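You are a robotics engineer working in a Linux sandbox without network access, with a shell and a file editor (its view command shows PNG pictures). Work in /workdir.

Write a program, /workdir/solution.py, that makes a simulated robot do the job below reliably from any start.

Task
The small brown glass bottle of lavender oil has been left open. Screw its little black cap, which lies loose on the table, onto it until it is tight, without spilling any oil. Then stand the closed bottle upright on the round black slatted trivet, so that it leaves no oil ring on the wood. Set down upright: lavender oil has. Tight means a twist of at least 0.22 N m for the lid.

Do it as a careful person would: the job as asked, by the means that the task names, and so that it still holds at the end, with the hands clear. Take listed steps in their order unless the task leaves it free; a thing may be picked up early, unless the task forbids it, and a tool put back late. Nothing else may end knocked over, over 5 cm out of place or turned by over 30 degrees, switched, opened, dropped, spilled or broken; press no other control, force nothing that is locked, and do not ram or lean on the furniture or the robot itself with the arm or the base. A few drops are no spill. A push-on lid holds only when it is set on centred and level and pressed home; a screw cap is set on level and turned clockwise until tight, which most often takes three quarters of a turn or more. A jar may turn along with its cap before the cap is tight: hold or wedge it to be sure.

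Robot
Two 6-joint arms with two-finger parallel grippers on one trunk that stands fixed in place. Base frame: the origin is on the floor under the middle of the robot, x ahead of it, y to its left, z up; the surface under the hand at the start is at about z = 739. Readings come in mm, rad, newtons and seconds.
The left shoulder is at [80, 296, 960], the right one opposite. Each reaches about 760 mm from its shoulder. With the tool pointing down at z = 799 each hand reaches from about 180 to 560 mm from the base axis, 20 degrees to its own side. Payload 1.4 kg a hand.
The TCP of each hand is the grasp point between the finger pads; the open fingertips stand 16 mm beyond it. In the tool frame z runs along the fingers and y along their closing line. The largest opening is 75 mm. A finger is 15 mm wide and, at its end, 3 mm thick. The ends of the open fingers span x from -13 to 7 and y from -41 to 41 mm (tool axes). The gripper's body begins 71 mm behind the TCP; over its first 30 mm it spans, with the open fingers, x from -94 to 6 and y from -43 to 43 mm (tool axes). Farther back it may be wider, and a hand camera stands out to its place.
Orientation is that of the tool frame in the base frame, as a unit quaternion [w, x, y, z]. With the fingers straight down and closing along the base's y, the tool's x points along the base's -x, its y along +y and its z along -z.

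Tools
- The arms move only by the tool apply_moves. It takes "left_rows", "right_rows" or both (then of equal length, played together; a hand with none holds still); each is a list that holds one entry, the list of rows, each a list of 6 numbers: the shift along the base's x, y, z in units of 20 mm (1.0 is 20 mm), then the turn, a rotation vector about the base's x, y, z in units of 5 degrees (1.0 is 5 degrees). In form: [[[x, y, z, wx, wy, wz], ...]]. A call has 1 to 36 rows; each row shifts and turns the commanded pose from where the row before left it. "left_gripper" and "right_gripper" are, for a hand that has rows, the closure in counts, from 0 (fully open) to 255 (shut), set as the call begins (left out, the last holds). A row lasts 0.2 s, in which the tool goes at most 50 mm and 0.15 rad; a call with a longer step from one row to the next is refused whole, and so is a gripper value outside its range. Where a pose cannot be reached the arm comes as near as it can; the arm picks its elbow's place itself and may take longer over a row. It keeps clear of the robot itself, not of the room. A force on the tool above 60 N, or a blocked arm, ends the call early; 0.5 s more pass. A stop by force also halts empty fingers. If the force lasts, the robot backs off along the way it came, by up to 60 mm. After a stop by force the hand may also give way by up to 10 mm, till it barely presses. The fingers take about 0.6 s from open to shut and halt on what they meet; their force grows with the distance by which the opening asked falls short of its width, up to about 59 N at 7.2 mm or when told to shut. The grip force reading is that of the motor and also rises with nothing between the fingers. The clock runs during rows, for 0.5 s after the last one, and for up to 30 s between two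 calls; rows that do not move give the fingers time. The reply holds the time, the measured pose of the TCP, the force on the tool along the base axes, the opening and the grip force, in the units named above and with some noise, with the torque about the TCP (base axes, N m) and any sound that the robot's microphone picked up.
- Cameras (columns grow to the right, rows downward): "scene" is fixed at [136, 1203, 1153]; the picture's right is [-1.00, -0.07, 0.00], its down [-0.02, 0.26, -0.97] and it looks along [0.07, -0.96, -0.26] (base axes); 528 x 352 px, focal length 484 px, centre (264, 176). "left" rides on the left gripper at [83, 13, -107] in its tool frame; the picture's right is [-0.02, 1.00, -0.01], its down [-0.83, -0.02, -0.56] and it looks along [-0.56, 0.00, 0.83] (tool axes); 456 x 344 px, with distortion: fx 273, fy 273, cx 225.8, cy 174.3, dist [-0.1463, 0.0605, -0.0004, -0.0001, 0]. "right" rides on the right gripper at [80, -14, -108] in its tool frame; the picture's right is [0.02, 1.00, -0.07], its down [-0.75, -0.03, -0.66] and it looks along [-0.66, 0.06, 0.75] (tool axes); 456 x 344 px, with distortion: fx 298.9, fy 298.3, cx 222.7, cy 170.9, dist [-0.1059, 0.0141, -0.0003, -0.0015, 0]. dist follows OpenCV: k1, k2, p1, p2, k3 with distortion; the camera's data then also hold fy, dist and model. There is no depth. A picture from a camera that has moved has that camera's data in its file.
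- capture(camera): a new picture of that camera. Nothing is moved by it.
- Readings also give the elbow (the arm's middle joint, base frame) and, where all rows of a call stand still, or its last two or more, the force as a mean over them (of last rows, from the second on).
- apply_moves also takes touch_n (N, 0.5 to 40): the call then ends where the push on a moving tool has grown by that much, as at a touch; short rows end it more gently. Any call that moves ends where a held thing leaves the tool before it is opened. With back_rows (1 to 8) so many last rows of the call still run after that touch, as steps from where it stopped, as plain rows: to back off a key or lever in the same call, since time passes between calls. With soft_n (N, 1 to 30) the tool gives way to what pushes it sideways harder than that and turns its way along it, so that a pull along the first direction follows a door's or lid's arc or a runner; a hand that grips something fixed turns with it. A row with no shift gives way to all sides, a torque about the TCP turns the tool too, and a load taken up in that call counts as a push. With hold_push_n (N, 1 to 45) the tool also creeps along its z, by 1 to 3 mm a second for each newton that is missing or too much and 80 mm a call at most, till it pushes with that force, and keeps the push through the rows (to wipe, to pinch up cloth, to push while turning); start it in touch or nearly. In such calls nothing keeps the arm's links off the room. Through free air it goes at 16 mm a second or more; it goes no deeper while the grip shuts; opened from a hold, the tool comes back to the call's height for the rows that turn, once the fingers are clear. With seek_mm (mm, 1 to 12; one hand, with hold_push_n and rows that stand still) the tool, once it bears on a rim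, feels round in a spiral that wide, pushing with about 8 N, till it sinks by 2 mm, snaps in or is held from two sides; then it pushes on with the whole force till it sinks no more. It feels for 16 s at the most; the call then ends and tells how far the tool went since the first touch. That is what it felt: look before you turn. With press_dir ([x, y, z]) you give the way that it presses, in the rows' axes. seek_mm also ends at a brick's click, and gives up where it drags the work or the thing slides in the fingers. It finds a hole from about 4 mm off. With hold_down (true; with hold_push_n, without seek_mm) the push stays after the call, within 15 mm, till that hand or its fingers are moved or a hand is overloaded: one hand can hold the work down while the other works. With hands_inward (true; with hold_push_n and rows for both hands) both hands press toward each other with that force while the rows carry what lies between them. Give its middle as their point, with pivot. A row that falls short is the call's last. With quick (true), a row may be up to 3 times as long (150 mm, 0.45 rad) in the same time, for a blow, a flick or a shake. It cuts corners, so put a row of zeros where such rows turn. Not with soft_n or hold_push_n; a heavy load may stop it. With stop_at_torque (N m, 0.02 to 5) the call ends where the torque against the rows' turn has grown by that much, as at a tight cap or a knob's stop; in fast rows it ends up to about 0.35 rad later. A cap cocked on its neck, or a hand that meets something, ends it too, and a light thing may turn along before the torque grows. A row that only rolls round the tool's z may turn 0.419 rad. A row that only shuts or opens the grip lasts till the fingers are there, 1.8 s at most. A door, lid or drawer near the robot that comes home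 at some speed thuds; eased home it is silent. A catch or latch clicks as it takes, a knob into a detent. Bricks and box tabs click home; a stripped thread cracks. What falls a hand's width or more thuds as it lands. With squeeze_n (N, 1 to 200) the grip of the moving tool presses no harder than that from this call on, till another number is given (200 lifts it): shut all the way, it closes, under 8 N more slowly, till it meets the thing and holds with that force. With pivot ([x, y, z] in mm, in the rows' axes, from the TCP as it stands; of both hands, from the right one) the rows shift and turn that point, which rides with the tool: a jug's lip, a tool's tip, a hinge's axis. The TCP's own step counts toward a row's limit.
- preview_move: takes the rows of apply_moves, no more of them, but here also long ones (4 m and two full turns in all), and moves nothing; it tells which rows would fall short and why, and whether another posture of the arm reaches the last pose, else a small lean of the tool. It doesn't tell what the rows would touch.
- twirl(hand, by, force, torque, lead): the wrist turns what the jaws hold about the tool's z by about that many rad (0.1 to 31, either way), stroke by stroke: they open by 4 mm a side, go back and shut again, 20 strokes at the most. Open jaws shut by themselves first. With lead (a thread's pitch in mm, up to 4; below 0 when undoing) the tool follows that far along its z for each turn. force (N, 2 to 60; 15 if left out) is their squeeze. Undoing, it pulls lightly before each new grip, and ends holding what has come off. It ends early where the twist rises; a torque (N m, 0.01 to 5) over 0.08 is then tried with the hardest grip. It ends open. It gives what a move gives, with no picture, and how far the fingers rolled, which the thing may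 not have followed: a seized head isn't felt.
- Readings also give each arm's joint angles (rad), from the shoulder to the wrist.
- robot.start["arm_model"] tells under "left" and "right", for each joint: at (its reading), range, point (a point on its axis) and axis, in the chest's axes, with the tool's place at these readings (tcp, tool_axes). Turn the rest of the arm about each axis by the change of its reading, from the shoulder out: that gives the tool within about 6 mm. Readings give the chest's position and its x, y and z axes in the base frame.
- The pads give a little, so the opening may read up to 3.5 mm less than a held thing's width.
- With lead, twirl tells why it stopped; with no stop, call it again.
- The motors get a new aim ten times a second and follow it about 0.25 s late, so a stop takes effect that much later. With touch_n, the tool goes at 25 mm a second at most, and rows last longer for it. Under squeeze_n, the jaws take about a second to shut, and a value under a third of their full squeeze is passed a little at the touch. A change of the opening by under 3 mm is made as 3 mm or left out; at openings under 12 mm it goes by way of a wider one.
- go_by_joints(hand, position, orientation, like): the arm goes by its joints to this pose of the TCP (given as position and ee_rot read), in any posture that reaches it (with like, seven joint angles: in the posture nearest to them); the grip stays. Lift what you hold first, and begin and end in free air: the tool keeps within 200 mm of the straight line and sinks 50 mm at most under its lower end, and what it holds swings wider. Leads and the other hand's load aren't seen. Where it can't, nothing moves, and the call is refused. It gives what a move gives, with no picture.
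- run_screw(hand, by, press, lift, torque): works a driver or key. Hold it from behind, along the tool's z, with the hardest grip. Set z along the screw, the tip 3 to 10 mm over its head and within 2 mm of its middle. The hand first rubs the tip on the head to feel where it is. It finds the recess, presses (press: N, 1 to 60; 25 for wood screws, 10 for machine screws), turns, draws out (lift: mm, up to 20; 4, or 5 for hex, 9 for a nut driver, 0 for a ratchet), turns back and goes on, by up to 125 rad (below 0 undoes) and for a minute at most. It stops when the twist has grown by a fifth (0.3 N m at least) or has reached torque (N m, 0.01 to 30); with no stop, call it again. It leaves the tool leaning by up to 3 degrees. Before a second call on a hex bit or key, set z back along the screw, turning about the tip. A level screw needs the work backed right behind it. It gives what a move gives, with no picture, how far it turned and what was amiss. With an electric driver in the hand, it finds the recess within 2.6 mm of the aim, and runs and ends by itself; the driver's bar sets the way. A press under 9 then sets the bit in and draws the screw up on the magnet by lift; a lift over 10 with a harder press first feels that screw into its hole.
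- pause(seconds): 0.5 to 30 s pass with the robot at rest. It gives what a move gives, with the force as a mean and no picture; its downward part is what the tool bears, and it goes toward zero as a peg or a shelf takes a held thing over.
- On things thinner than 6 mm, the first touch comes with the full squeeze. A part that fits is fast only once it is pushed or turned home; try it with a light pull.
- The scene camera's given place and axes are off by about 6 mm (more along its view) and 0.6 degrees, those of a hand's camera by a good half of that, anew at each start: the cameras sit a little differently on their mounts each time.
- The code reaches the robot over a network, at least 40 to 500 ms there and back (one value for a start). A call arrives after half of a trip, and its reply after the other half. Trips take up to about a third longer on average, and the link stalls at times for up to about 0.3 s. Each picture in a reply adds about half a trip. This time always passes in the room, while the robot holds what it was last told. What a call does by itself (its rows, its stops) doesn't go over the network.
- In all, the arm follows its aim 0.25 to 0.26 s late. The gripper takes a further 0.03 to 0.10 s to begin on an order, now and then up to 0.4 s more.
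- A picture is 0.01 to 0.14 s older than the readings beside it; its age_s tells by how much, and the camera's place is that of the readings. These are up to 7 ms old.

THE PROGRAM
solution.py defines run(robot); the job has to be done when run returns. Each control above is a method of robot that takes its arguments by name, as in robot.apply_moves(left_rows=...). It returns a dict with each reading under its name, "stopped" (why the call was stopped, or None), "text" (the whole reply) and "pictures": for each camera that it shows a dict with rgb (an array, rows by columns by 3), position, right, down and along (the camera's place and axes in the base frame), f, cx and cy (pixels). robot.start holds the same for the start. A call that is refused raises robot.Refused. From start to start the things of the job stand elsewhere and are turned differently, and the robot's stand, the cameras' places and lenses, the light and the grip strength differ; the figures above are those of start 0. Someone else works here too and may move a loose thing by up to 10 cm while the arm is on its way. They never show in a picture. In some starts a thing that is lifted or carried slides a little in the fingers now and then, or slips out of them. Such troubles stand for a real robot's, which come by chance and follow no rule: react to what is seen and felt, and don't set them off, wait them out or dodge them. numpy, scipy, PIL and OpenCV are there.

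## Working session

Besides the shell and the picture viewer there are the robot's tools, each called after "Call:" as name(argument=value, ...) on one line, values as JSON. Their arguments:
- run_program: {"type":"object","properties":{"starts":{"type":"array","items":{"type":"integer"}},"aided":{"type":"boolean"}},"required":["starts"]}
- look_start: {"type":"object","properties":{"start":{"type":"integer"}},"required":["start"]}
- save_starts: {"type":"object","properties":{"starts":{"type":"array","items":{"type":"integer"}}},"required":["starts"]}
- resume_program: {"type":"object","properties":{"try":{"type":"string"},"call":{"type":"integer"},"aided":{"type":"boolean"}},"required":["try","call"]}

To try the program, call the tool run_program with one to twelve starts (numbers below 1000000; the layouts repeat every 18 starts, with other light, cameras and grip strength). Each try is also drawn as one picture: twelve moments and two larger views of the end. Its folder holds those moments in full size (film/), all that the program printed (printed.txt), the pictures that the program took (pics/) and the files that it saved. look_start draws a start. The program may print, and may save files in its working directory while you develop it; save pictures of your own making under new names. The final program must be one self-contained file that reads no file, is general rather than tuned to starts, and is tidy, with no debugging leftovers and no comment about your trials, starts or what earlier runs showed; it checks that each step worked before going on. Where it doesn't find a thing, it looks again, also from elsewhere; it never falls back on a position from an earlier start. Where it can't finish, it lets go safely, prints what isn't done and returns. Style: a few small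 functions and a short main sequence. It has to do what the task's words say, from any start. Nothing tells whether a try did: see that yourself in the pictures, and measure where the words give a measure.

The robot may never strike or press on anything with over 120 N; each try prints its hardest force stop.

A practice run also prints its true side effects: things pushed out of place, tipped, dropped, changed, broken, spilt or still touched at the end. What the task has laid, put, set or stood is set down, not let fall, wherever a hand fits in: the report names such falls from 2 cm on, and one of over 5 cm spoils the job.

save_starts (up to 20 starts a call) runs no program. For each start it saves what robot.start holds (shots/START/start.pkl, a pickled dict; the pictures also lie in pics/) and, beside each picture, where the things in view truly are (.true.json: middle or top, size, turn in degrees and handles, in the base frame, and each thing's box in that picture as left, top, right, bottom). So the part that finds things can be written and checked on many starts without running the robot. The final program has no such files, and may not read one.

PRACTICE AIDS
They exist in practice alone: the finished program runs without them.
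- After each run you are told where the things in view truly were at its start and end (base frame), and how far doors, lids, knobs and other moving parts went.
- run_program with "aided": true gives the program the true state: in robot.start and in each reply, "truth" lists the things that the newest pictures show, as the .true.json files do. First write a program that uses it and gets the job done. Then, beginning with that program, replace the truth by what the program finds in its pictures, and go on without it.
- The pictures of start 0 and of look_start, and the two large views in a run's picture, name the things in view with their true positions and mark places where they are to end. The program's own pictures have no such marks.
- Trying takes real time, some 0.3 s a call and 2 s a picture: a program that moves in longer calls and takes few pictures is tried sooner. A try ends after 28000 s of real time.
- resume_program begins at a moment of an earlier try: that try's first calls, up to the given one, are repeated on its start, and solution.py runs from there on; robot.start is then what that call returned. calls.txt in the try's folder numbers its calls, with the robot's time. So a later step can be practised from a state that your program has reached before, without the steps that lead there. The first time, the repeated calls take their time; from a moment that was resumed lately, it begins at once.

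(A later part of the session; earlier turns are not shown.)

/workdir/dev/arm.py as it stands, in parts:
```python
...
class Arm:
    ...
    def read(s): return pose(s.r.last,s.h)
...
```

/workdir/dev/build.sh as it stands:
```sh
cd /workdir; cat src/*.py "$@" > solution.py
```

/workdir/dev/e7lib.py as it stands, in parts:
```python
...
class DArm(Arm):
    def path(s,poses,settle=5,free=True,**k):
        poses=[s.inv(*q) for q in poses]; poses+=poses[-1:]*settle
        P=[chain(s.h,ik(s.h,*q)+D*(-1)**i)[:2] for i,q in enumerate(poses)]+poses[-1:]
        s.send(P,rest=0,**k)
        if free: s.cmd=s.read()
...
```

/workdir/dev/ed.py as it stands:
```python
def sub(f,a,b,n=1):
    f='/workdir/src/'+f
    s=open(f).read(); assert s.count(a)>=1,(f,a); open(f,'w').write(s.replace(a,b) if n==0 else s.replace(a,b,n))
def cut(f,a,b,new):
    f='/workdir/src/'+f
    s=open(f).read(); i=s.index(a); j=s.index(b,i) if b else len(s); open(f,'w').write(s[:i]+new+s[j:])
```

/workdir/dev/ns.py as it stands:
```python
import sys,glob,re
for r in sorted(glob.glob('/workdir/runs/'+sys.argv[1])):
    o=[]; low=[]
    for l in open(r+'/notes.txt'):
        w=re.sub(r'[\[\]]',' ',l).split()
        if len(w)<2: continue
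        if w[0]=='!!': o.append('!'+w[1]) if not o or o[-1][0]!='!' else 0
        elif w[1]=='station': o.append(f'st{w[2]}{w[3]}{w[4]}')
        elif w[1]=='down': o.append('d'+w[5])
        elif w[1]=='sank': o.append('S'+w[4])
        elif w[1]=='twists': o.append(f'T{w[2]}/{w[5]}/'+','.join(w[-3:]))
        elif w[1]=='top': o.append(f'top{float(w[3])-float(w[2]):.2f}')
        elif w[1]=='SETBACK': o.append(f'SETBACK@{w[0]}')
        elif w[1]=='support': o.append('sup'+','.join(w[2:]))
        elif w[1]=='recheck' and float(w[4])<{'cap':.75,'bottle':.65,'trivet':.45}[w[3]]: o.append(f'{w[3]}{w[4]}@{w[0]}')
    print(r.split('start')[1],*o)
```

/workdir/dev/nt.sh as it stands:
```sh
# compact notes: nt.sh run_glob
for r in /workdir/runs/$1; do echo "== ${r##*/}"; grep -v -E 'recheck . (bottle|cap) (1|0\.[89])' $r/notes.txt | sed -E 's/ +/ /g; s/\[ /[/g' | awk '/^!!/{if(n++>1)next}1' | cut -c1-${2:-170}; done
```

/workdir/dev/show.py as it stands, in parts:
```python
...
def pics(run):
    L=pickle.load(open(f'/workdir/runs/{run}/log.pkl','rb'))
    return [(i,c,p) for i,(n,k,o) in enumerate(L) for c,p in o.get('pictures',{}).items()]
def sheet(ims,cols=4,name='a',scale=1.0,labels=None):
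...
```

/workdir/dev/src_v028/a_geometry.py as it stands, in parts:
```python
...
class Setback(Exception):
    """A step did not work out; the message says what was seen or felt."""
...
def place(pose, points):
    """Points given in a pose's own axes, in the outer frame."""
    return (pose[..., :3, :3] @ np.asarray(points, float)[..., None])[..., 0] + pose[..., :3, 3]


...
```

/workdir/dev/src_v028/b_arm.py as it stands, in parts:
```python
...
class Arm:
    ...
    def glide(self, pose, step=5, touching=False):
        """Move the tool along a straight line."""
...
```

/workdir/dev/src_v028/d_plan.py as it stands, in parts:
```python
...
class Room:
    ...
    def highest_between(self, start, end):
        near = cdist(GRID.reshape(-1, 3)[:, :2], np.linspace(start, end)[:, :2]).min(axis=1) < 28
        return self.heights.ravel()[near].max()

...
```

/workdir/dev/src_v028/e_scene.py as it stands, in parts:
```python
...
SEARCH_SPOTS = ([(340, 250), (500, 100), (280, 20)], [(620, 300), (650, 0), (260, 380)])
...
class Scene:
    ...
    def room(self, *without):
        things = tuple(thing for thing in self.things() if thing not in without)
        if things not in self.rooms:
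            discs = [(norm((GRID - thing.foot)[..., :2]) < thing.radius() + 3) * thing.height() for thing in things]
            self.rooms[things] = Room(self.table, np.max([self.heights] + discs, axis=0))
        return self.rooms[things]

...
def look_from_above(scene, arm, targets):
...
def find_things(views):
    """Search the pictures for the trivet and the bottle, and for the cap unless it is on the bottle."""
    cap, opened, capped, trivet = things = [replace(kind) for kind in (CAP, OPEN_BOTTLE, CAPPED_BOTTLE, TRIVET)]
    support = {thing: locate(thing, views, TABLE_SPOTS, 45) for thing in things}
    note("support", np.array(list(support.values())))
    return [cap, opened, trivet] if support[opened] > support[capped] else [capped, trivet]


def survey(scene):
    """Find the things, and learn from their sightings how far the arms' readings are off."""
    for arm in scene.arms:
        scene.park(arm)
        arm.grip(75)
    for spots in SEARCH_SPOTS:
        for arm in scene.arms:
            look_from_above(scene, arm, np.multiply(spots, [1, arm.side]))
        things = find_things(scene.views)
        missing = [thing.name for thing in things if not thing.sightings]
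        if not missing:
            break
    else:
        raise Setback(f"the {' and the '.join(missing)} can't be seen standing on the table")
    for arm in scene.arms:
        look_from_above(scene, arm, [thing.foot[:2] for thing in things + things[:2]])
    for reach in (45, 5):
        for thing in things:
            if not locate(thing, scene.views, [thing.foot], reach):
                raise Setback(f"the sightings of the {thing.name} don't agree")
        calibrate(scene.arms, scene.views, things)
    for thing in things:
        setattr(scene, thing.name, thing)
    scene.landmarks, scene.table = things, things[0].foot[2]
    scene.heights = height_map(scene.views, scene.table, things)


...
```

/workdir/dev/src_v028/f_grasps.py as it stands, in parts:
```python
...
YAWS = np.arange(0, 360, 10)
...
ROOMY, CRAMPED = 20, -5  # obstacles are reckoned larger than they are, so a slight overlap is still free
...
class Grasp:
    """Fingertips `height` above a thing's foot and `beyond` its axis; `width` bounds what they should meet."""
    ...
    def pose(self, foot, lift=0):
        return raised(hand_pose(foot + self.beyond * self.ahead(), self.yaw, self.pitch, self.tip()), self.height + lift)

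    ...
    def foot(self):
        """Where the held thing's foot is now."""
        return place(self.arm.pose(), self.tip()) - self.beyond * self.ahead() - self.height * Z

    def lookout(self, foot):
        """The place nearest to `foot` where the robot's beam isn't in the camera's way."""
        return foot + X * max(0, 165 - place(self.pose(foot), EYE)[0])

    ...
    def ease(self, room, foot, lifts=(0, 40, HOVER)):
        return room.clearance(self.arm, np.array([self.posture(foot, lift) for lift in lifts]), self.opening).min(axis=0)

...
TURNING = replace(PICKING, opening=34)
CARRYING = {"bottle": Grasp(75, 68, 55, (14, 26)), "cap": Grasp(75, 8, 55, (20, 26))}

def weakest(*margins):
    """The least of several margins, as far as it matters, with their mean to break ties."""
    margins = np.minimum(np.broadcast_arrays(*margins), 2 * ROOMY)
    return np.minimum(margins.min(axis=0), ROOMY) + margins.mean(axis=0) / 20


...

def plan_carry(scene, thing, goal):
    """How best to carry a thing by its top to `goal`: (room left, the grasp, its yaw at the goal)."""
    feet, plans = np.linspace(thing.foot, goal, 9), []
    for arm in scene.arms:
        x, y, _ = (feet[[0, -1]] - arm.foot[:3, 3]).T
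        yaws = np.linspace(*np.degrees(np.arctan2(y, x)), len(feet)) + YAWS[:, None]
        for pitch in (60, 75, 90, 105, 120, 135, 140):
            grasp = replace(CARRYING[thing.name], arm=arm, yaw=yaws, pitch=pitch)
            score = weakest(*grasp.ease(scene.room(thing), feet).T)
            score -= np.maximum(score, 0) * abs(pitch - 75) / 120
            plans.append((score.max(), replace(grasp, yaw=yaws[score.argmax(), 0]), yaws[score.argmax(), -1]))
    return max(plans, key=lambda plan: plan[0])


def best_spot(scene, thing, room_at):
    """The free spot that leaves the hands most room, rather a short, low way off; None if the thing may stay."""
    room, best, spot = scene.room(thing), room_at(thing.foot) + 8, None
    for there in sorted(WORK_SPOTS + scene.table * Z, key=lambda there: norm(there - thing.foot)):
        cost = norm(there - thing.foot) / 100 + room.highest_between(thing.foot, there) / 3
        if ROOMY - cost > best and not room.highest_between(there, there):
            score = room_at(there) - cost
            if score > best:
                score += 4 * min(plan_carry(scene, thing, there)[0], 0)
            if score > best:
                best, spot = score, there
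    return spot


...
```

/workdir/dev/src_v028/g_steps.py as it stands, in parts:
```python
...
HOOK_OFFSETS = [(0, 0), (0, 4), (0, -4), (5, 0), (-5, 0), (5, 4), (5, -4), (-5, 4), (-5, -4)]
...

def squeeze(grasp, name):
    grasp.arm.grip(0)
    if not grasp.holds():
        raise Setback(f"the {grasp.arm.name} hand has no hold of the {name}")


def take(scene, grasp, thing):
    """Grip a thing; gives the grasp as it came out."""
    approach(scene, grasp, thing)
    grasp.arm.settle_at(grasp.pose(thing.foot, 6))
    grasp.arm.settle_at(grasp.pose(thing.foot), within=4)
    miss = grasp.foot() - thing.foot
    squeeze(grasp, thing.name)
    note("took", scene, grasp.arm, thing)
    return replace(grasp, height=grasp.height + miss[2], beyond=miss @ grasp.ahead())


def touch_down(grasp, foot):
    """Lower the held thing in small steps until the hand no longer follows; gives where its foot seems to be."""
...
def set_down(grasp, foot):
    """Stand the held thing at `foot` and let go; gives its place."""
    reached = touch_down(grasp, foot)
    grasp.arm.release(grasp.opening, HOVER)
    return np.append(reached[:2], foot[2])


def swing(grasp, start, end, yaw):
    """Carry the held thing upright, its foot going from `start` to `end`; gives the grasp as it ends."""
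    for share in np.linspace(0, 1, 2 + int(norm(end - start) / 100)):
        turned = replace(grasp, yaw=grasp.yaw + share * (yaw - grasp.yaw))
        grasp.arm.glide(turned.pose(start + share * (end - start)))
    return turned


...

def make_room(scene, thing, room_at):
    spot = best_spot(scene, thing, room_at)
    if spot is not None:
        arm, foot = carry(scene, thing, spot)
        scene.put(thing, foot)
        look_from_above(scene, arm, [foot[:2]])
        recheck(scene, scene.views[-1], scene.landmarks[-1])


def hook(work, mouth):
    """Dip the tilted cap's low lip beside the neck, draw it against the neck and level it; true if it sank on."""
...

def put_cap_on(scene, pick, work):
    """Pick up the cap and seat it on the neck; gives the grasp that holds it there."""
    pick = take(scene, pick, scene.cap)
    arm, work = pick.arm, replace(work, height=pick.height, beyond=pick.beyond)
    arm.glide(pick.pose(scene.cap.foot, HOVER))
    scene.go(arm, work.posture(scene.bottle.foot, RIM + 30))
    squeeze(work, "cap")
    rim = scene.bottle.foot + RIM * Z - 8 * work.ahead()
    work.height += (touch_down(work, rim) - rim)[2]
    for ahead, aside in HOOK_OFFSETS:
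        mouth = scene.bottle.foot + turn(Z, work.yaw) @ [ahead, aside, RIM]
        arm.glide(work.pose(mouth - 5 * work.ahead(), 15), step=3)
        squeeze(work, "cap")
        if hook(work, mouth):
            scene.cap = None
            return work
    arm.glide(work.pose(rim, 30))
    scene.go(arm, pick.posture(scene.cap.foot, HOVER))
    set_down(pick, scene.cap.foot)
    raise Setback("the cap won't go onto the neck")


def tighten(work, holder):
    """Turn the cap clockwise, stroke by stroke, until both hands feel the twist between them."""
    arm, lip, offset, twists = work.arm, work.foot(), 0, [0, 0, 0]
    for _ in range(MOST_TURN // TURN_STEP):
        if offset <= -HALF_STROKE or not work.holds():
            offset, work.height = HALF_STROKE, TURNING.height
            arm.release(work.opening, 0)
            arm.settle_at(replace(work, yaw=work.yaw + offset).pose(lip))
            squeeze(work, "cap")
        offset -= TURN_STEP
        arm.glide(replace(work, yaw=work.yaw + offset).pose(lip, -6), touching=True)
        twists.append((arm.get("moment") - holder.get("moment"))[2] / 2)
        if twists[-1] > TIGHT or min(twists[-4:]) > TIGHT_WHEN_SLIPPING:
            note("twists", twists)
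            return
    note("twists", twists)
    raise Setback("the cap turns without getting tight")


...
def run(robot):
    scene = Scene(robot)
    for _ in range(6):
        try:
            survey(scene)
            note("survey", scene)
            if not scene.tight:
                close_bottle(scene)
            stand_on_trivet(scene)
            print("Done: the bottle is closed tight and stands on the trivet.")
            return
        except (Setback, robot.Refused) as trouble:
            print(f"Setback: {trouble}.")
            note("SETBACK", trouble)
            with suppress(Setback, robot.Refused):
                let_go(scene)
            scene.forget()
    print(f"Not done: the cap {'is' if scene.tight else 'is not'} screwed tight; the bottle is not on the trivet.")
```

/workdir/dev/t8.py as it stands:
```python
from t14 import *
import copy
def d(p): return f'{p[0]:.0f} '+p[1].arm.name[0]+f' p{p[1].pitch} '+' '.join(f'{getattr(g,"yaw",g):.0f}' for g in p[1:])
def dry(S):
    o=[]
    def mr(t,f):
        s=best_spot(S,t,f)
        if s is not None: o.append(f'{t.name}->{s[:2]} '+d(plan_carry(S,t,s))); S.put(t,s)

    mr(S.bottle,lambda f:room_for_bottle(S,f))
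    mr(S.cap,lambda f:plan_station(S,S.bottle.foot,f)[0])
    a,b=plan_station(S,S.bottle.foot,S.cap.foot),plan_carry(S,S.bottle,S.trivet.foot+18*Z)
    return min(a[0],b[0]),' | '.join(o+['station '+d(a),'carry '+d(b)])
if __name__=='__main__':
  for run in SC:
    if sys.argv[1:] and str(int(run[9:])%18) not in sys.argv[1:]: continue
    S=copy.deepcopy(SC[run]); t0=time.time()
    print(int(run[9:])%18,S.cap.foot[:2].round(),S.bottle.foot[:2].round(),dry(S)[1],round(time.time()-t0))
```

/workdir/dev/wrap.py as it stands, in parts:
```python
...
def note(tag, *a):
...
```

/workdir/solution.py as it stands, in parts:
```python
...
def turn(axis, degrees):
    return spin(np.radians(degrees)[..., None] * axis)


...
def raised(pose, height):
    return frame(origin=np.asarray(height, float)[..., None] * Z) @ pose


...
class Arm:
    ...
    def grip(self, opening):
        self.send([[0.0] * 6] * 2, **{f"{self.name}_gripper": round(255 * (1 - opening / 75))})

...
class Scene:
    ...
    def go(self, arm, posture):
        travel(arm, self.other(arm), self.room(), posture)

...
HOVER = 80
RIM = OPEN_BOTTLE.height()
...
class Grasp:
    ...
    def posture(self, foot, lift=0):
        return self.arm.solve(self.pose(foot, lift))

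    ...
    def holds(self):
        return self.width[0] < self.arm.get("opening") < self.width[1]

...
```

```bash
cd /workdir/dev; python - <<'E'
from ed import *
cut('e_scene.py','    for spots in SEARCH_SPOTS:','    for reach in (45, 5)','''    for spots in SEARCH_SPOTS:
        for arm in scene.arms:
            look_from_above(scene, arm, np.multiply(spots, [1, arm.side]))
        likely = [thing.foot[:2] for thing in find_things(scene.views) if thing.sightings]
        for arm in scene.arms:
            look_from_above(scene, arm, 2 * likely)
        things = find_things(scene.views)
        missing = [thing.name for thing in things if len(thing.sightings) < 3]
        if not missing:
            break
    else:
        raise Setback(f"the {' and the '.join(missing)} can't be seen standing on the table")
''')
sub('f_grasps.py','''CARRYING = {"bottle": Grasp(75, 68, 55, (14, 26)), "cap": Grasp(75, 8, 55, (20, 26))}''','''CARRYING = {"bottle": [Grasp(75, 34, 62, (27, 35)), Grasp(75, 68, 55, (14, 26))], "cap": [Grasp(75, 8, 55, (20, 26))]}''')
cut('f_grasps.py','def plan_carry','def best_spot','''def plan_carry(scene, thing, goal):
    """How best to carry a thing to `goal`, rather gripped deep and steeply: (room left, the grasp, its last yaw)."""
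    feet, plans = np.linspace(thing.foot, goal, 9), []
    for arm, carrying, pitch in product(scene.arms, CARRYING[thing.name], (60, 75, 90, 105, 120, 135, 140)):
        x, y, _ = (feet[[0, -1]] - arm.foot[:3, 3]).T
        yaws = np.linspace(*np.degrees(np.arctan2(y, x)), len(feet)) + YAWS[:, None]
        grasp = replace(carrying, arm=arm, yaw=yaws, pitch=pitch)
        score = weakest(*grasp.ease(scene.room(thing), feet).T)
        score -= np.maximum(score, 0) * (abs(pitch - 75) + grasp.height) / 150
        plans.append((score.max(), replace(grasp, yaw=yaws[score.argmax(), 0]), yaws[score.argmax(), -1]))
    return max(plans, key=lambda plan: plan[0])


''')
cut('g_steps.py','def swing','def make_room','''def swing(grasp, room, start, end, yaw):
    """Carry the held thing upright, low until something lies in the way; gives the grasp as it ends."""
    feet, yaws = np.linspace(start, [*end[:2], start[2]], 25), np.linspace(grasp.yaw, yaw, 25)
    lifts = [12 + 1.5 * room.highest_between(start, foot + feet[1] - start) for foot in feet]
    for i in range(25):
        if i % 8 == 0 or lifts[i - 1] < lifts[i + 1]:
            grasp.arm.glide(replace(grasp, yaw=yaws[i]).pose(feet[i], lifts[i]))
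    return replace(grasp, yaw=yaw)


def carry(scene, thing, goal, aim=None):
    """Take a thing to `goal`, where `aim` may refine the place; gives the arm used and the place."""
    room_left, grasp, yaw = plan_carry(scene, thing, goal)
    note("carry", room_left, grasp, grasp.height, round(yaw), goal)
    if room_left < CRAMPED:
        raise Setback(f"no hand has room to carry the {thing.name}")
    grasp = take(scene, grasp, thing)
    end = np.append(replace(grasp, yaw=yaw).lookout(goal)[:2], thing.foot[2])
    arrived = swing(grasp, scene.room(thing), thing.foot, end, yaw)
    try:
        goal = aim(scene, grasp.arm) if aim else np.append(goal[:2], thing.foot[2])
    except Setback:
        set_down(swing(arrived, scene.room(thing), end, thing.foot, grasp.yaw), thing.foot)
        raise
    squeeze(grasp, thing.name)
    return grasp.arm, set_down(arrived, goal)


''')
E
sed -i "s/f' p{p\[1\].pitch} '/f' p{p[1].pitch}h{p[1].height} '/" t8.py
(OMP_NUM_THREADS=1 python t8.py 0 1 2 3 4 5 6 7 8 > /tmp/a.txt & OMP_NUM_THREADS=1 python t8.py 9 10 11 12 14 15 17 > /tmp/b.txt; wait; cat /tmp/a.txt /tmp/b.txt | sed -E 's/station[^|]*\|//; s/^([0-9]+) \[[^]]*\] \[[^]]*\]/\1/'); python t12.py 028_start138 right 57 64 | cut -c1-160
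```

```text
1 bottle->[290. -30.] 10 r p75h34 318 350 |  carry 17 l p75h34 235 274 32
0 bottle->[260.  30.] 17 l p75h34 92 77 |  carry 17 l p75h34 87 144 26
2  carry 17 l p75h34 234 248 30
4 bottle->[ 290. -120.] 17 r p75h34 161 168 |  carry 17 r p75h34 108 133 21
5 bottle->[320. -60.] 17 l p75h34 221 226 |  carry 17 l p75h34 46 89 31
6 bottle->[ 290. -120.] 15 r p90h34 189 208 |  carry 17 l p75h34 229 241 23
8 bottle->[ 320. -120.] 17 r p75h34 288 295 |  carry 17 l p75h34 232 256 25
3 bottle->[350.   0.] 17 r p75h34 278 286 |  carry 17 l p75h34 244 274 25
7 bottle->[350. -90.] 17 r p75h34 249 266 |  carry 17 r p75h34 296 314 24
9 bottle->[350.   0.] 17 r p75h34 319 336 |  carry 17 l p75h34 54 104 25
12 bottle->[350. -90.] 17 r p75h34 316 326 |  carry 17 l p75h34 237 251 33
14 bottle->[290.  30.] 9 r p75h68 326 355 |  carry 17 l p75h34 240 277 24
15 bottle->[320. -60.] 17 r p75h34 144 153 |  carry 17 l p75h34 236 270 21
17 bottle->[440. -30.] 4 l p120h34 167 149 | cap->[560. -60.] 10 l p140h8 156 144 |  carry 10 r p75h34 115 76 33
10 bottle->[320. -30.] 17 r p75h34 294 306 |  carry 11 l p90h34 168 177 25
11 bottle->[290. -90.] 17 r p75h34 277 292 |  carry 17 r p75h34 112 130 24
17 bottle->[440. -30.] 4 l p120h34 167 149 | cap->[560. -60.] 3 l p140h8 156 144 |  carry 10 r p75h34 115 75 31
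17 bottle->[440. -30.] 5 l p120h34 167 149 | cap->[560. -60.] 4 l p140h8 156 144 |  carry 12 r p75h34 115 75 32
57 2 cmd [0. 0. 0.] went [0.  0.3 0.2] lag [-0.2  0.   0.2 -0.3  0.1 -0.4] F [-1.2  0.  -0.4] 16.6
59 10 cmd [-0.8 -0.9 16. ] went [-3.2 -1.6 11.7] lag [-0.1  0.4  0.5 -0.4  0.2 -0.2] F [-5.  -5.2 -1. ] 16.6
60 18 cmd [-54.1  21.6   4.4] went [-52.5  21.4   5. ] lag [-0.2  0.7 -0.1  0.   0.1 -0.1] F [ 1.4  0.  -0.7] 16.6
61 19 cmd [-58.2  21.5  -0.3] went [-39.1  17.7   0.4] lag [-2.9  2.5 -3.1  0.7  0.3 -0.9] F [ 0.1 -0.4 -0.3] 0.0
63 7 cmd [ 0.2 -0.4 -0. ] went [ 0.  -0.9 -1. ] lag [-2.9  2.7 -3.1  0.7  0.2 -0.8] F [0.2 0.2 0.1] 0.0
64 2 cmd [0. 0. 0.] went [-0.5 -0.3  0.2] lag [-2.9  2.6 -3.   0.8  0.2 -0.9] F [0.7 0.1 0. ] 20.0
[ 0.89  0.49  0.28  0.73 -0.25 -1.68]
```

```bash
cd /workdir/dev && python - <<'E'
from ed import *
cut('g_steps.py','def squeeze','def take','''def check_hold(grasp, name):
    if not grasp.holds():
        raise Setback(f"the {grasp.arm.name} hand has no hold of the {name}")


def squeeze(grasp, name):
    grasp.arm.grip(0)
    check_hold(grasp, name)


''')
cut('g_steps.py','def swing','def make_room','''def swing(scene, grasp, thing, goal):
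    """Carry the held thing upright to over `goal`, keeping it low until something lies in the way."""
    x, y, _ = grasp.arm.pose()[:3, 1] @ turn(Z, grasp.yaw)
    yaws = grasp.yaw + np.linspace(np.degrees(np.arctan2(x, -y)), 0, 25)
    feet = np.linspace(grasp.foot(), goal, 25) * [1, 1, 0] + thing.foot * Z
    lifts = [12 + 1.5 * scene.room(thing).highest_between(feet[0], foot + feet[1] - feet[0]) for foot in feet]
    for i in range(25):
        if i % 8 == 0 or lifts[i - 1] < lifts[i + 1]:
            grasp.arm.glide(replace(grasp, yaw=yaws[i]).pose(feet[i], lifts[i]))
            check_hold(grasp, thing.name)


def carry(scene, thing, goal, aim=None):
    """Take a thing to `goal`, where `aim` may refine the place; gives the arm used and the place."""
    room_left, grasp, yaw = plan_carry(scene, thing, goal)
    note("carry", room_left, grasp, grasp.height, round(yaw), goal)
    if room_left < CRAMPED:
        raise Setback(f"no hand has room to carry the {thing.name}")
    grasp = take(scene, grasp, thing)
    arriving = replace(grasp, yaw=yaw)
    try:
        swing(scene, arriving, thing, arriving.lookout(goal))
        return grasp.arm, set_down(arriving, aim(scene, grasp.arm) if aim else np.append(goal[:2], thing.foot[2]))
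    except Setback:
        if grasp.holds():
            swing(scene, grasp, thing, thing.foot)
            set_down(grasp, thing.foot)
        raise


''')
cut('g_steps.py','def put_cap_on','def tighten','''def seat(work, foot):
    """Feel for the rim, as the cap may have slid in the fingers, then hook the cap over the neck."""
    rim = foot + RIM * Z - 8 * work.ahead()
    work.height += (touch_down(work, rim) - rim)[2]
    for ahead, aside in HOOK_OFFSETS:
        mouth = foot + turn(Z, work.yaw) @ [ahead, aside, RIM]
        work.arm.glide(work.pose(mouth - 5 * work.ahead(), 15), step=3)
        check_hold(work, "cap")
        if hook(work, mouth):
            return
    raise Setback("the cap won't go onto the neck")


def put_cap_on(scene, pick, work):
    """Pick up the cap and seat it on the neck; gives the grasp that holds it there."""
    pick = take(scene, pick, scene.cap)
    arm, work = pick.arm, replace(work, height=pick.height, beyond=pick.beyond)
    try:
        arm.glide(pick.pose(scene.cap.foot, HOVER))
        scene.go(arm, work.posture(scene.bottle.foot, RIM + 30))
        check_hold(work, "cap")
        seat(work, scene.bottle.foot)
    except Setback:
        if pick.holds():
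            arm.glide(raised(arm.pose(), 30))
            scene.go(arm, pick.posture(scene.cap.foot, HOVER))
            set_down(pick, scene.cap.foot)
        raise
    scene.cap = None
    return work


''')
sub('g_steps.py','''; the bottle is not on the trivet.")''','''; the bottle isn't seen on the trivet.")''')
E
cd ..; bash dev/build.sh dev/wrap.py && python -c "import ast;ast.parse(open('solution.py').read())"; python - <<'E'
import sys; sys.path.insert(0,'/workdir/dev')
from show import *
a=[p['rgb'] for i,c,p in pics('030_start126') if c=='right'][-1]
b=[p['rgb'] for i,c,p in pics('028_start126') if c=='right' and 101<i<111]
sheet([a]+b,3)
E
```

```text
(no output)
```

View /workdir/v/a.png

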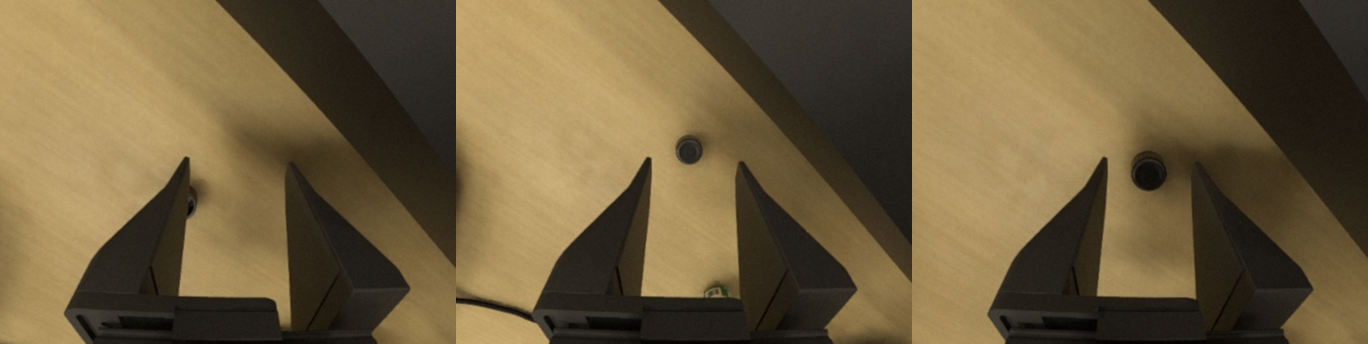

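```bash
cd /workdir && bash dev/build.sh dev/wrap.py && python -c "import solution" && grep -n "^def " src/g_steps.py | tr '\n' ' ' && ls runs | tail -3
```

```text
11:def approach(scene, grasp, thing, lifts=(HOVER, 25)): 21:def check_hold(grasp, name): 26:def squeeze(grasp, name): 31:def take(scene, grasp, thing): 42:def touch_down(grasp, foot): 53:def set_down(grasp, foot): 60:def swing(scene, grasp, thing, goal): 72:def carry(scene, thing, goal, aim=None): 90:def make_room(scene, thing, room_at): 99:def hook(work, mouth): 112:def seat(work, foot): 125:def put_cap_on(scene, pick, work): 144:def tighten(work, holder): 163:def arrange(scene): 175:def close_bottle(scene): 196:def gap_between_slats(scene, arm): 204:def stand_on_trivet(scene): 211:def let_go(scene): 220:def run(robot): 028_start179
029_start126
030_start126
```

Call:
run_program(starts=[136,138,143,145,146,147,148,151], aided=true)

```text
start 136: the program ran to its end; ended at 711 s after 266 calls; force stops 0; side effects: none; picture: runs/031_start136/film.png
truly, at the start (base frame, mm): lavender oil bottle middle [291.0, -144.0, 780.0], turned 30.0 degrees; trivet top [193.0, 169.0, 758.0], turned -77.0 degrees; wooden spoon middle [570.0, -288.0, 902.0], turned -140.0 degrees; small cooking pot middle [527.0, -299.0, 851.0], turned 96.0 degrees; lid middle [232.0, -87.0, 749.0], turned 154.0 degrees; trivet middle [193.0, 169.0, 749.0], turned -77.0 degrees; double hot plate middle [561.0, -438.0, 773.0], turned 104.0 degrees; double hot plate plug middle [565.0, 62.0, 792.0], turned 6.0 degrees; double hot plate cord middle [537.0, -59.0, 749.0]; wooden spoon middle [619.0, -548.0, 902.0], turned -146.0 degrees; wide cooking pot middle [594.0, -577.0, 851.0], turned 96.0 degrees
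truly, at the end (base frame, mm): lavender oil bottle middle [186.0, 165.0, 798.0], turned 50.0 degrees; trivet top [193.0, 169.0, 758.0], turned -77.0 degrees; wooden spoon middle [570.0, -288.0, 902.0], turned -140.0 degrees; small cooking pot middle [527.0, -299.0, 851.0], turned 96.0 degrees; lid middle [186.0, 165.0, 833.0], turned -86.0 degrees; glass water bottle middle [264.0, -564.0, 884.0], turned 68.0 degrees; trivet middle [193.0, 169.0, 749.0], turned -77.0 degrees; double hot plate middle [561.0, -438.0, 773.0], turned 104.0 degrees; wooden spoon middle [619.0, -548.0, 902.0], turned -146.0 degrees; wide cooking pot middle [594.0, -577.0, 851.0], turned 96.0 degrees; spray bottle middle [419.0, -645.0, 782.0], turned 36.0 degrees; double hot plate plug middle [565.0, 62.0, 792.0], turned 6.0 degrees; double hot plate cord middle [537.0, -59.0, 749.0]; plant oils leaflet middle [-9.0, -438.0, 740.0], its own corners [[84.0, -542.0, 740.0], [107.0, -358.0, 740.0], [-102.0, -333.0, 740.0], [-124.0, -517.0, 740.0]], 100% lying open
truly, parts that move: spray button slides from 0 (shut) to 5 (open) mm: -0 at the start, -0 to -0 on the way, -0 at the end
Done: the bottle is closed tight and stands on the trivet.

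start 138: the program ran to its end; ended at 753 s after 268 calls; force stops 0; side effects: none; picture: runs/031_start138/film.png
truly, at the start (base frame, mm): lavender oil bottle middle [461.0, -97.0, 777.0], turned 154.0 degrees; trivet top [272.0, 132.0, 755.0], turned -4.0 degrees; wooden spoon middle [537.0, -327.0, 899.0], turned -146.0 degrees; small cooking pot middle [494.0, -334.0, 849.0], turned 90.0 degrees; trivet middle [272.0, 132.0, 746.0], turned -4.0 degrees; lid middle [217.0, -98.0, 746.0], turned 73.0 degrees; double hot plate cord middle [529.0, -97.0, 747.0]; double hot plate plug middle [570.0, 20.0, 789.0], turned 0.0 degrees; double hot plate middle [512.0, -476.0, 770.0], turned 97.0 degrees; wooden spoon middle [558.0, -592.0, 900.0], turned -152.0 degrees
truly, at the end (base frame, mm): lavender oil bottle middle [272.0, 143.0, 795.0], turned -169.0 degrees; trivet top [272.0, 132.0, 755.0], turned -4.0 degrees; wooden spoon middle [537.0, -327.0, 899.0], turned -146.0 degrees; small cooking pot middle [494.0, -334.0, 849.0], turned 90.0 degrees; lid middle [272.0, 143.0, 829.0], turned -146.0 degrees; trivet middle [272.0, 132.0, 746.0], turned -4.0 degrees; double hot plate middle [512.0, -476.0, 770.0], turned 97.0 degrees; wooden spoon middle [558.0, -592.0, 900.0], turned -152.0 degrees; double hot plate cord middle [529.0, -97.0, 747.0]; wide cooking pot middle [530.0, -617.0, 849.0], turned 90.0 degrees; spray bottle middle [353.0, -667.0, 779.0], turned 41.0 degrees; glass jar middle [269.0, -696.0, 803.0], turned 48.0 degrees; double hot plate plug middle [570.0, 20.0, 789.0], turned 0.0 degrees
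truly, parts that move: right heat knob turns from 0 (shut) to 130 (open) degrees: 0 at the start, 0 to 0 on the way, 0 at the end
Done: the bottle is closed tight and stands on the trivet.

start 143: the program ran to its end; ended at 1122 s after 410 calls; force stops 0; side effects: none; picture: runs/031_start143/film.png
truly, at the start (base frame, mm): lavender oil bottle middle [585.0, 78.0, 783.0], turned -174.0 degrees; trivet top [572.0, -341.0, 761.0], turned -37.0 degrees; wooden spoon middle [373.0, 266.0, 905.0], turned 32.0 degrees; double hot plate plug middle [330.0, -81.0, 795.0], turned 178.0 degrees; small cooking pot middle [416.0, 271.0, 855.0], turned -92.0 degrees; double hot plate cord middle [374.0, 35.0, 753.0]; right heat knob middle [287.0, 322.0, 772.0], turned to 0.0 degrees (shut 0.0, open 130.0); double hot plate middle [402.0, 413.0, 776.0], turned -84.0 degrees; jar lid middle [325.0, -537.0, 864.0], turned -102.0 degrees; trivet middle [572.0, -341.0, 752.0], turned -37.0 degrees; jam jar middle [325.0, -537.0, 804.0], turned -102.0 degrees
truly, at the end (base frame, mm): lavender oil bottle middle [583.0, -328.0, 801.0], turned 133.0 degrees; trivet top [572.0, -341.0, 761.0], turned -37.0 degrees; wooden spoon middle [373.0, 266.0, 905.0], turned 32.0 degrees; small cooking pot middle [416.0, 271.0, 855.0], turned -92.0 degrees; double hot plate middle [402.0, 413.0, 776.0], turned -84.0 degrees; jar lid middle [325.0, -537.0, 864.0], turned -102.0 degrees; jam jar middle [325.0, -537.0, 804.0], turned -102.0 degrees; lid middle [583.0, -328.0, 835.0], turned 148.0 degrees; double hot plate plug middle [330.0, -81.0, 795.0], turned 178.0 degrees; trivet middle [572.0, -341.0, 752.0], turned -37.0 degrees; double hot plate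 cord middle [374.0, 35.0, 753.0]
truly, parts that move: right heat knob turns from 0 (shut) to 130 (open) degrees: 0 at the start, 0 to 0 on the way, 0 at the end; left heat knob turns from 0 (shut) to 130 (open) degrees: 0 at the start, 0 to 0 on the way, 0 at the end; spray button slides from 0 (shut) to 5 (open) mm: -0 at the start, -0 to -0 on the way, -0 at the end
Setback: the hands have no room to work on the bottle.
Done: the bottle is closed tight and stands on the trivet.

start 145: the program ran to its end; ended at 727 s after 278 calls; force stops 0; side effects: none; picture: runs/031_start145/film.png
truly, at the start (base frame, mm): lavender oil bottle middle [447.0, -167.0, 774.0], turned -109.0 degrees; trivet top [305.0, 232.0, 753.0], turned 168.0 degrees; wooden spoon middle [502.0, -349.0, 897.0], turned -149.0 degrees; small cooking pot middle [459.0, -353.0, 846.0], turned 87.0 degrees; trivet middle [305.0, 232.0, 744.0], turned 168.0 degrees; lid middle [199.0, -78.0, 743.0], turned 130.0 degrees; double hot plate cord middle [507.0, -118.0, 744.0]; double hot plate plug middle [554.0, -3.0, 787.0], turned -3.0 degrees; jar lid middle [550.0, 366.0, 855.0], turned 87.0 degrees; double hot plate middle [469.0, -495.0, 767.0], turned 94.0 degrees; right heat knob middle [587.0, -408.0, 763.0], turned to 0.0 degrees (shut 0.0, open 130.0); screw cap middle [159.0, -570.0, 1017.0], turned 69.0 degrees; jam jar middle [550.0, 366.0, 796.0], turned 87.0 degrees; glass water bottle middle [159.0, -570.0, 879.0], turned 69.0 degrees
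truly, at the end (base frame, mm): lavender oil bottle middle [309.0, 211.0, 793.0], turned -41.0 degrees; trivet top [305.0, 232.0, 753.0], turned 168.0 degrees; wooden spoon middle [502.0, -349.0, 897.0], turned -149.0 degrees; lid middle [309.0, 211.0, 828.0], turned -111.0 degrees; small cooking pot middle [459.0, -353.0, 846.0], turned 87.0 degrees; trivet middle [305.0, 232.0, 744.0], turned 168.0 degrees; jar lid middle [550.0, 366.0, 855.0], turned 87.0 degrees; screw cap middle [159.0, -570.0, 1017.0], turned 69.0 degrees; jam jar middle [550.0, 366.0, 796.0], turned 87.0 degrees; double hot plate middle [469.0, -495.0, 767.0], turned 94.0 degrees; glass water bottle middle [159.0, -570.0, 879.0], turned 69.0 degrees; wooden spoon middle [510.0, -614.0, 897.0], turned -155.0 degrees; double hot plate cord middle [507.0, -118.0, 744.0]; wide cooking pot middle [480.0, -638.0, 846.0], turned 87.0 degrees; spray bottle middle [305.0, -658.0, 776.0], turned 57.0 degrees; double hot plate plug middle [554.0, -3.0, 787.0], turned -3.0 degrees
truly, parts that move: right heat knob turns from 0 (shut) to 130 (open) degrees: 0 at the start, 0 to 0 on the way, 0 at the end
Done: the bottle is closed tight and stands on the trivet.

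start 146: the program ran to its end; ended at 645 s after 238 calls; force stops 0; side effects: none; picture: runs/031_start146/film.png
truly, at the start (base frame, mm): lavender oil bottle middle [338.0, -101.0, 784.0], turned -12.0 degrees; trivet top [250.0, 135.0, 763.0], turned 146.0 degrees; wooden spoon middle [531.0, -345.0, 906.0], turned -148.0 degrees; small cooking pot middle [488.0, -350.0, 856.0], turned 88.0 degrees; trivet middle [250.0, 135.0, 754.0], turned 146.0 degrees; lid middle [218.0, -104.0, 753.0], turned 140.0 degrees; double hot plate cord middle [531.0, -115.0, 753.0]; double hot plate plug middle [576.0, 1.0, 796.0], turned -2.0 degrees; jar lid middle [564.0, 353.0, 865.0], turned 51.0 degrees; double hot plate middle [501.0, -493.0, 777.0], turned 95.0 degrees; jam jar middle [564.0, 353.0, 805.0], turned 51.0 degrees; screw cap middle [194.0, -574.0, 1027.0], turned 57.0 degrees; wooden spoon middle [544.0, -610.0, 906.0], turned -154.0 degrees
truly, at the end (base frame, mm): lavender oil bottle middle [246.0, 117.0, 803.0], turned 0.0 degrees; trivet top [250.0, 135.0, 763.0], turned 146.0 degrees; wooden spoon middle [531.0, -345.0, 906.0], turned -148.0 degrees; small cooking pot middle [488.0, -350.0, 856.0], turned 88.0 degrees; lid middle [246.0, 117.0, 838.0], turned -89.0 degrees; jar lid middle [564.0, 353.0, 865.0], turned 51.0 degrees; screw cap middle [194.0, -574.0, 1027.0], turned 57.0 degrees; trivet middle [250.0, 135.0, 754.0], turned 146.0 degrees; jam jar middle [564.0, 353.0, 805.0], turned 51.0 degrees; double hot plate middle [501.0, -493.0, 777.0], turned 95.0 degrees; wooden spoon middle [544.0, -610.0, 906.0], turned -154.0 degrees; double hot plate cord middle [531.0, -115.0, 753.0]; wide cooking pot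 middle [515.0, -635.0, 856.0], turned 88.0 degrees; double hot plate plug middle [576.0, 1.0, 796.0], turned -2.0 degrees
Done: the bottle is closed tight and stands on the trivet.

start 147: the program ran to its end; ended at 687 s after 270 calls; force stops 0; side effects: none; picture: runs/031_start147/film.png
truly, at the start (base frame, mm): lavender oil bottle middle [392.0, -47.0, 776.0], turned -150.0 degrees; trivet top [301.0, 231.0, 754.0], turned -135.0 degrees; trivet middle [301.0, 231.0, 745.0], turned -135.0 degrees; lid middle [251.0, -67.0, 745.0], turned 63.0 degrees; wooden spoon middle [598.0, -272.0, 899.0], turned -139.0 degrees; small cooking pot middle [555.0, -283.0, 848.0], turned 97.0 degrees; double hot plate cord middle [562.0, -44.0, 746.0]; double hot plate plug middle [588.0, 77.0, 789.0], turned 7.0 degrees; jar lid middle [516.0, 507.0, 857.0], turned 44.0 degrees
truly, at the end (base frame, mm): lavender oil bottle middle [298.0, 232.0, 794.0], turned -127.0 degrees; trivet top [301.0, 231.0, 754.0], turned -135.0 degrees; lid middle [298.0, 232.0, 829.0], turned -166.0 degrees; trivet middle [301.0, 231.0, 745.0], turned -135.0 degrees; wooden spoon middle [598.0, -272.0, 899.0], turned -139.0 degrees; small cooking pot middle [555.0, -283.0, 848.0], turned 97.0 degrees; glass water bottle middle [295.0, -558.0, 881.0], turned 17.0 degrees; jar lid middle [516.0, 507.0, 857.0], turned 44.0 degrees; jam jar middle [516.0, 507.0, 798.0], turned 44.0 degrees; double hot plate middle [591.0, -422.0, 769.0], turned 104.0 degrees; spray button middle [455.0, -633.0, 828.0], slid to -0.0 (shut 0.0, open 5.0); wooden spoon middle [651.0, -532.0, 899.0], turned -145.0 degrees; spray bottle middle [455.0, -633.0, 778.0], turned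 45.0 degrees; double hot plate plug middle [588.0, 77.0, 789.0], turned 7.0 degrees; wide cooking pot middle [626.0, -561.0, 848.0], turned 97.0 degrees; plant oils leaflet middle [22.0, -430.0, 737.0], its own corners [[116.0, -533.0, 737.0], [136.0, -349.0, 736.0], [-73.0, -327.0, 737.0], [-93.0, -510.0, 737.0]], 100% lying open
truly, parts that move: spray button slides from 0 (shut) to 5 (open) mm: -0 at the start, -0 to -0 on the way, -0 at the end
Done: the bottle is closed tight and stands on the trivet.

start 148: the program ran to its end; ended at 685 s after 266 calls; force stops 0; side effects: none; picture: runs/031_start148/film.png
truly, at the start (base frame, mm): lavender oil bottle middle [271.0, -174.0, 782.0], turned 107.0 degrees; trivet top [269.0, 107.0, 760.0], turned -160.0 degrees; trivet middle [269.0, 107.0, 751.0], turned -160.0 degrees; lid middle [216.0, -161.0, 751.0], turned 74.0 degrees; wooden spoon middle [519.0, -428.0, 905.0], turned -150.0 degrees; small cooking pot middle [475.0, -431.0, 854.0], turned 86.0 degrees; double hot plate cord middle [526.0, -197.0, 752.0]; double hot plate plug middle [575.0, -83.0, 795.0], turned -4.0 degrees; double hot plate middle [484.0, -574.0, 775.0], turned 94.0 degrees; jar lid middle [574.0, 303.0, 863.0], turned 136.0 degrees
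truly, at the end (base frame, mm): lavender oil bottle middle [267.0, 117.0, 800.0], turned 147.0 degrees; trivet top [269.0, 107.0, 760.0], turned -160.0 degrees; wooden spoon middle [519.0, -428.0, 905.0], turned -150.0 degrees; small cooking pot middle [475.0, -431.0, 854.0], turned 86.0 degrees; lid middle [267.0, 117.0, 835.0], turned -177.0 degrees; trivet middle [269.0, 107.0, 751.0], turned -160.0 degrees; double hot plate cord middle [526.0, -197.0, 752.0]; double hot plate middle [484.0, -574.0, 775.0], turned 94.0 degrees; double hot plate plug middle [575.0, -83.0, 795.0], turned -4.0 degrees; wooden spoon middle [523.0, -693.0, 905.0], turned -156.0 degrees
Done: the bottle is closed tight and stands on the trivet.

start 151: the program ran to its end; ended at 909 s after 332 calls; force stops 0; side effects: none; picture: runs/031_start151/film.png
truly, at the start (base frame, mm): lavender oil bottle middle [344.0, -199.0, 783.0], turned 133.0 degrees; trivet top [312.0, 45.0, 762.0], turned -82.0 degrees; trivet middle [312.0, 45.0, 752.0], turned -82.0 degrees; lid middle [264.0, -117.0, 752.0], turned 49.0 degrees; wooden spoon middle [579.0, -352.0, 905.0], turned -146.0 degrees; small cooking pot middle [535.0, -359.0, 854.0], turned 90.0 degrees; glass water bottle middle [245.0, -578.0, 887.0], turned 66.0 degrees; double hot plate middle [553.0, -501.0, 776.0], turned 97.0 degrees; double hot plate plug middle [614.0, -5.0, 795.0], turned 0.0 degrees; double hot plate cord middle [572.0, -122.0, 752.0]; wooden spoon middle [599.0, -617.0, 905.0], turned -152.0 degrees; plant oils leaflet middle [-13.0, -436.0, 743.0], its own corners [[68.0, -551.0, 743.0], [111.0, -371.0, 743.0], [-93.0, -322.0, 743.0], [-136.0, -502.0, 743.0]], 100% lying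 open; spray bottle middle [399.0, -695.0, 785.0], turned 52.0 degrees; wide cooking pot middle [570.0, -643.0, 854.0], turned 90.0 degrees
truly, at the end (base frame, mm): lavender oil bottle middle [305.0, 38.0, 802.0], turned 167.0 degrees; trivet top [312.0, 45.0, 762.0], turned -82.0 degrees; wooden spoon middle [579.0, -352.0, 905.0], turned -146.0 degrees; small cooking pot middle [535.0, -359.0, 854.0], turned 90.0 degrees; glass water bottle middle [245.0, -578.0, 887.0], turned 66.0 degrees; lid middle [305.0, 38.0, 836.0], turned 171.0 degrees; trivet middle [312.0, 45.0, 752.0], turned -82.0 degrees; double hot plate middle [553.0, -501.0, 776.0], turned 97.0 degrees; double hot plate cord middle [572.0, -122.0, 752.0]; wooden spoon middle [599.0, -617.0, 905.0], turned -152.0 degrees; wide cooking pot middle [570.0, -643.0, 854.0], turned 90.0 degrees; plant oils leaflet middle [-13.0, -436.0, 743.0], its own corners [[68.0, -551.0, 743.0], [111.0, -371.0, 743.0], [-93.0, -322.0, 743.0], [-136.0, -502.0, 743.0]], 100% lying open
truly, parts that move: spray button slides from 0 (shut) to 5 (open) mm: -0 at the start, -0 to -0 on the way, -0 at the end
Setback: the bottle isn't where it was.
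Done: the bottle is closed tight and stands on the trivet.
```

```bash
cd /workdir; cp -r src dev/src_v031; python dev/ns.py '031*' | sed -E 's/ sup[^ ]* sup/ sup/g'; bash dev/nt.sh '031*143' 150 | sed -n '4,16p'; bash dev/nt.sh '031*151' 150 | grep -B6 SETBACK; grep -h -E ' (took|down) ' runs/031_start14[56]/notes.txt | sed -E 's/ +/ /g' | cut -c1-90
```

```text
136 sup12.,9.2,0.,2.9 d0.4 st14lp40 d-0.3 S-11.1 T270/0.06/8,5,48 trivet0.39@253 d1.4 top0.28
138 sup12.,6.3,0.,9.5 d-0.1 st2lp52 d0.1 S-11.4 T275/0.08/7,18,61 d-0.5 top0.42
143 sup12.,11.4,0.,5.1 bottle0.53@63 d-0.2 st-38lp52 SETBACK@92 sup8.,8.8,0.,6.4 d-2.2 st10lp52 d-2.5 S-11.7 T270/0.05/2,6,52 d10.3 top0.59
145 sup5.8,8.,0.,8. d7.9 st10lp40 d0.8 S-0.4 S-11.5 T275/0.10/20,16,62 d5.9 top0.50
146 sup9.8,6.4,0.7,7.5 st8lp52 d-1. S-11.5 T270/0.04/2,33,59 d-0.7 top0.54
147 sup12.9,10.2,0.9,7.6 d9.2 st13lp40 d-0.1 S-11.4 T275/0.06/8,39,54 d-0.4 top0.57
148 sup11.6,9.4,0.,7.5 d-0. st13lp40 d0.2 S-11.4 T270/0.05/0,34,74 d1.2 top0.49
151 sup13.,9.3,0.,10.7 d6.7 st6lp52 d-0.4 S-11.4 T275/0.07/7,23,77 SETBACK@245 sup0.,0.,4.9,9.3 d0.4 top0.53
50 survey cap[688.6 23.4 745.5] n12 e[7.6 1.4 2.5] bottle[591.3 80.1 745.5] n11 e[6.3 2.1 2.5] trivet[580.4 -343.6 745.5] n6 e[8.4 -2.6 2. ]
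50 carry 4 l p120 y168 34 149 [440. -30. 745.5]
63 recheck l bottle 0.53 s0.90 [-1.9 0.8 0. ]
68 took l [7.4 -1.4 38.8] op 30.4 Fz -0.3 B[586. 78. 744.] t0 y-175.0
86 down -7.0 [5. -5.4 -0.2]
89 way [5.9 5.9 37. ]
92 station -38 l p52 y250 r p73 y110 r p73 y120
92 SETBACK the hands have no room to work on the bottle
115 support [2. 2. 0. 0.6]
145 support [8. 8.8 0. 6.4]
145 survey cap[686.6 22.8 744.6] n8 e[5.6 0.8 1.6] bottle[445.5 -39.3 744.6] n9 e[3.5 0.7 1.6] trivet[578.1 -342.8 744.6] n8 e[6.1 -1.8 1.1]
145 carry -1 r p140 y207 8 199 [590. -120. 744.6]
146 way [40.4 -2.7 -2.7]
121 way [23.2 6.8 6.8]
133 down -7.0 [1.8 3.7 -0.4]
135 hook r [3.1 -5.3 13.6] op 22.4 Fz 0.1 B[321. -91. 743.] t0 y154.0 C[324. -97. 832.] t14 y69.0
140 sank [0.4 3.6 -11.4]
231 twists 275 max free 0.07 8 -2 3 7 23 77
239 carry 16 r p75 y289 34 304 [311.9 44. 757.7]
245 SETBACK the bottle isn't where it was
60 took r [-0.9 -0.2 68.6] op 17.1 Fz 0.2 B[ 446. -168. 735.] t1 y-109.0
72 down 0.5 [6.2 4.4 7.9]
103 took l [-2.3 1.2 30.6] op 31.0 Fz 0.8 B[294. -20. 734.] t0 y-76.0
119 took r [-1. -0.1 4. ] op 22.6 Fz 0.3 C[199. -78. 735.] t0 y131.0
131 down -7.0 [0.5 2.1 0.8]
260 took l [-0.7 -0.8 37. ] op 30.2 Fz -0.1 B[292. -21. 734.] t0 y-76.0
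273 down 0.5 [ 4.7 -3.9 5.9]
76 took l [-0.4 0.7 26.5] op 30.7 Fz -0.6 B[ 338. -100. 744.] t0 y-12.0
90 took r [1.1 0.8 3.5] op 22.4 Fz 0.9 C[ 219. -103. 744.] t0 y139.0
103 down -7.0 [ 0.6 2.7 -1. ]
217 took l [ 0.5 -0.7 34.5] op 30.7 Fz 0.4 B[ 337. -101. 744.] t0 y-14.0
233 down -7.0 [ 2.2 -6.9 -0.7]
```

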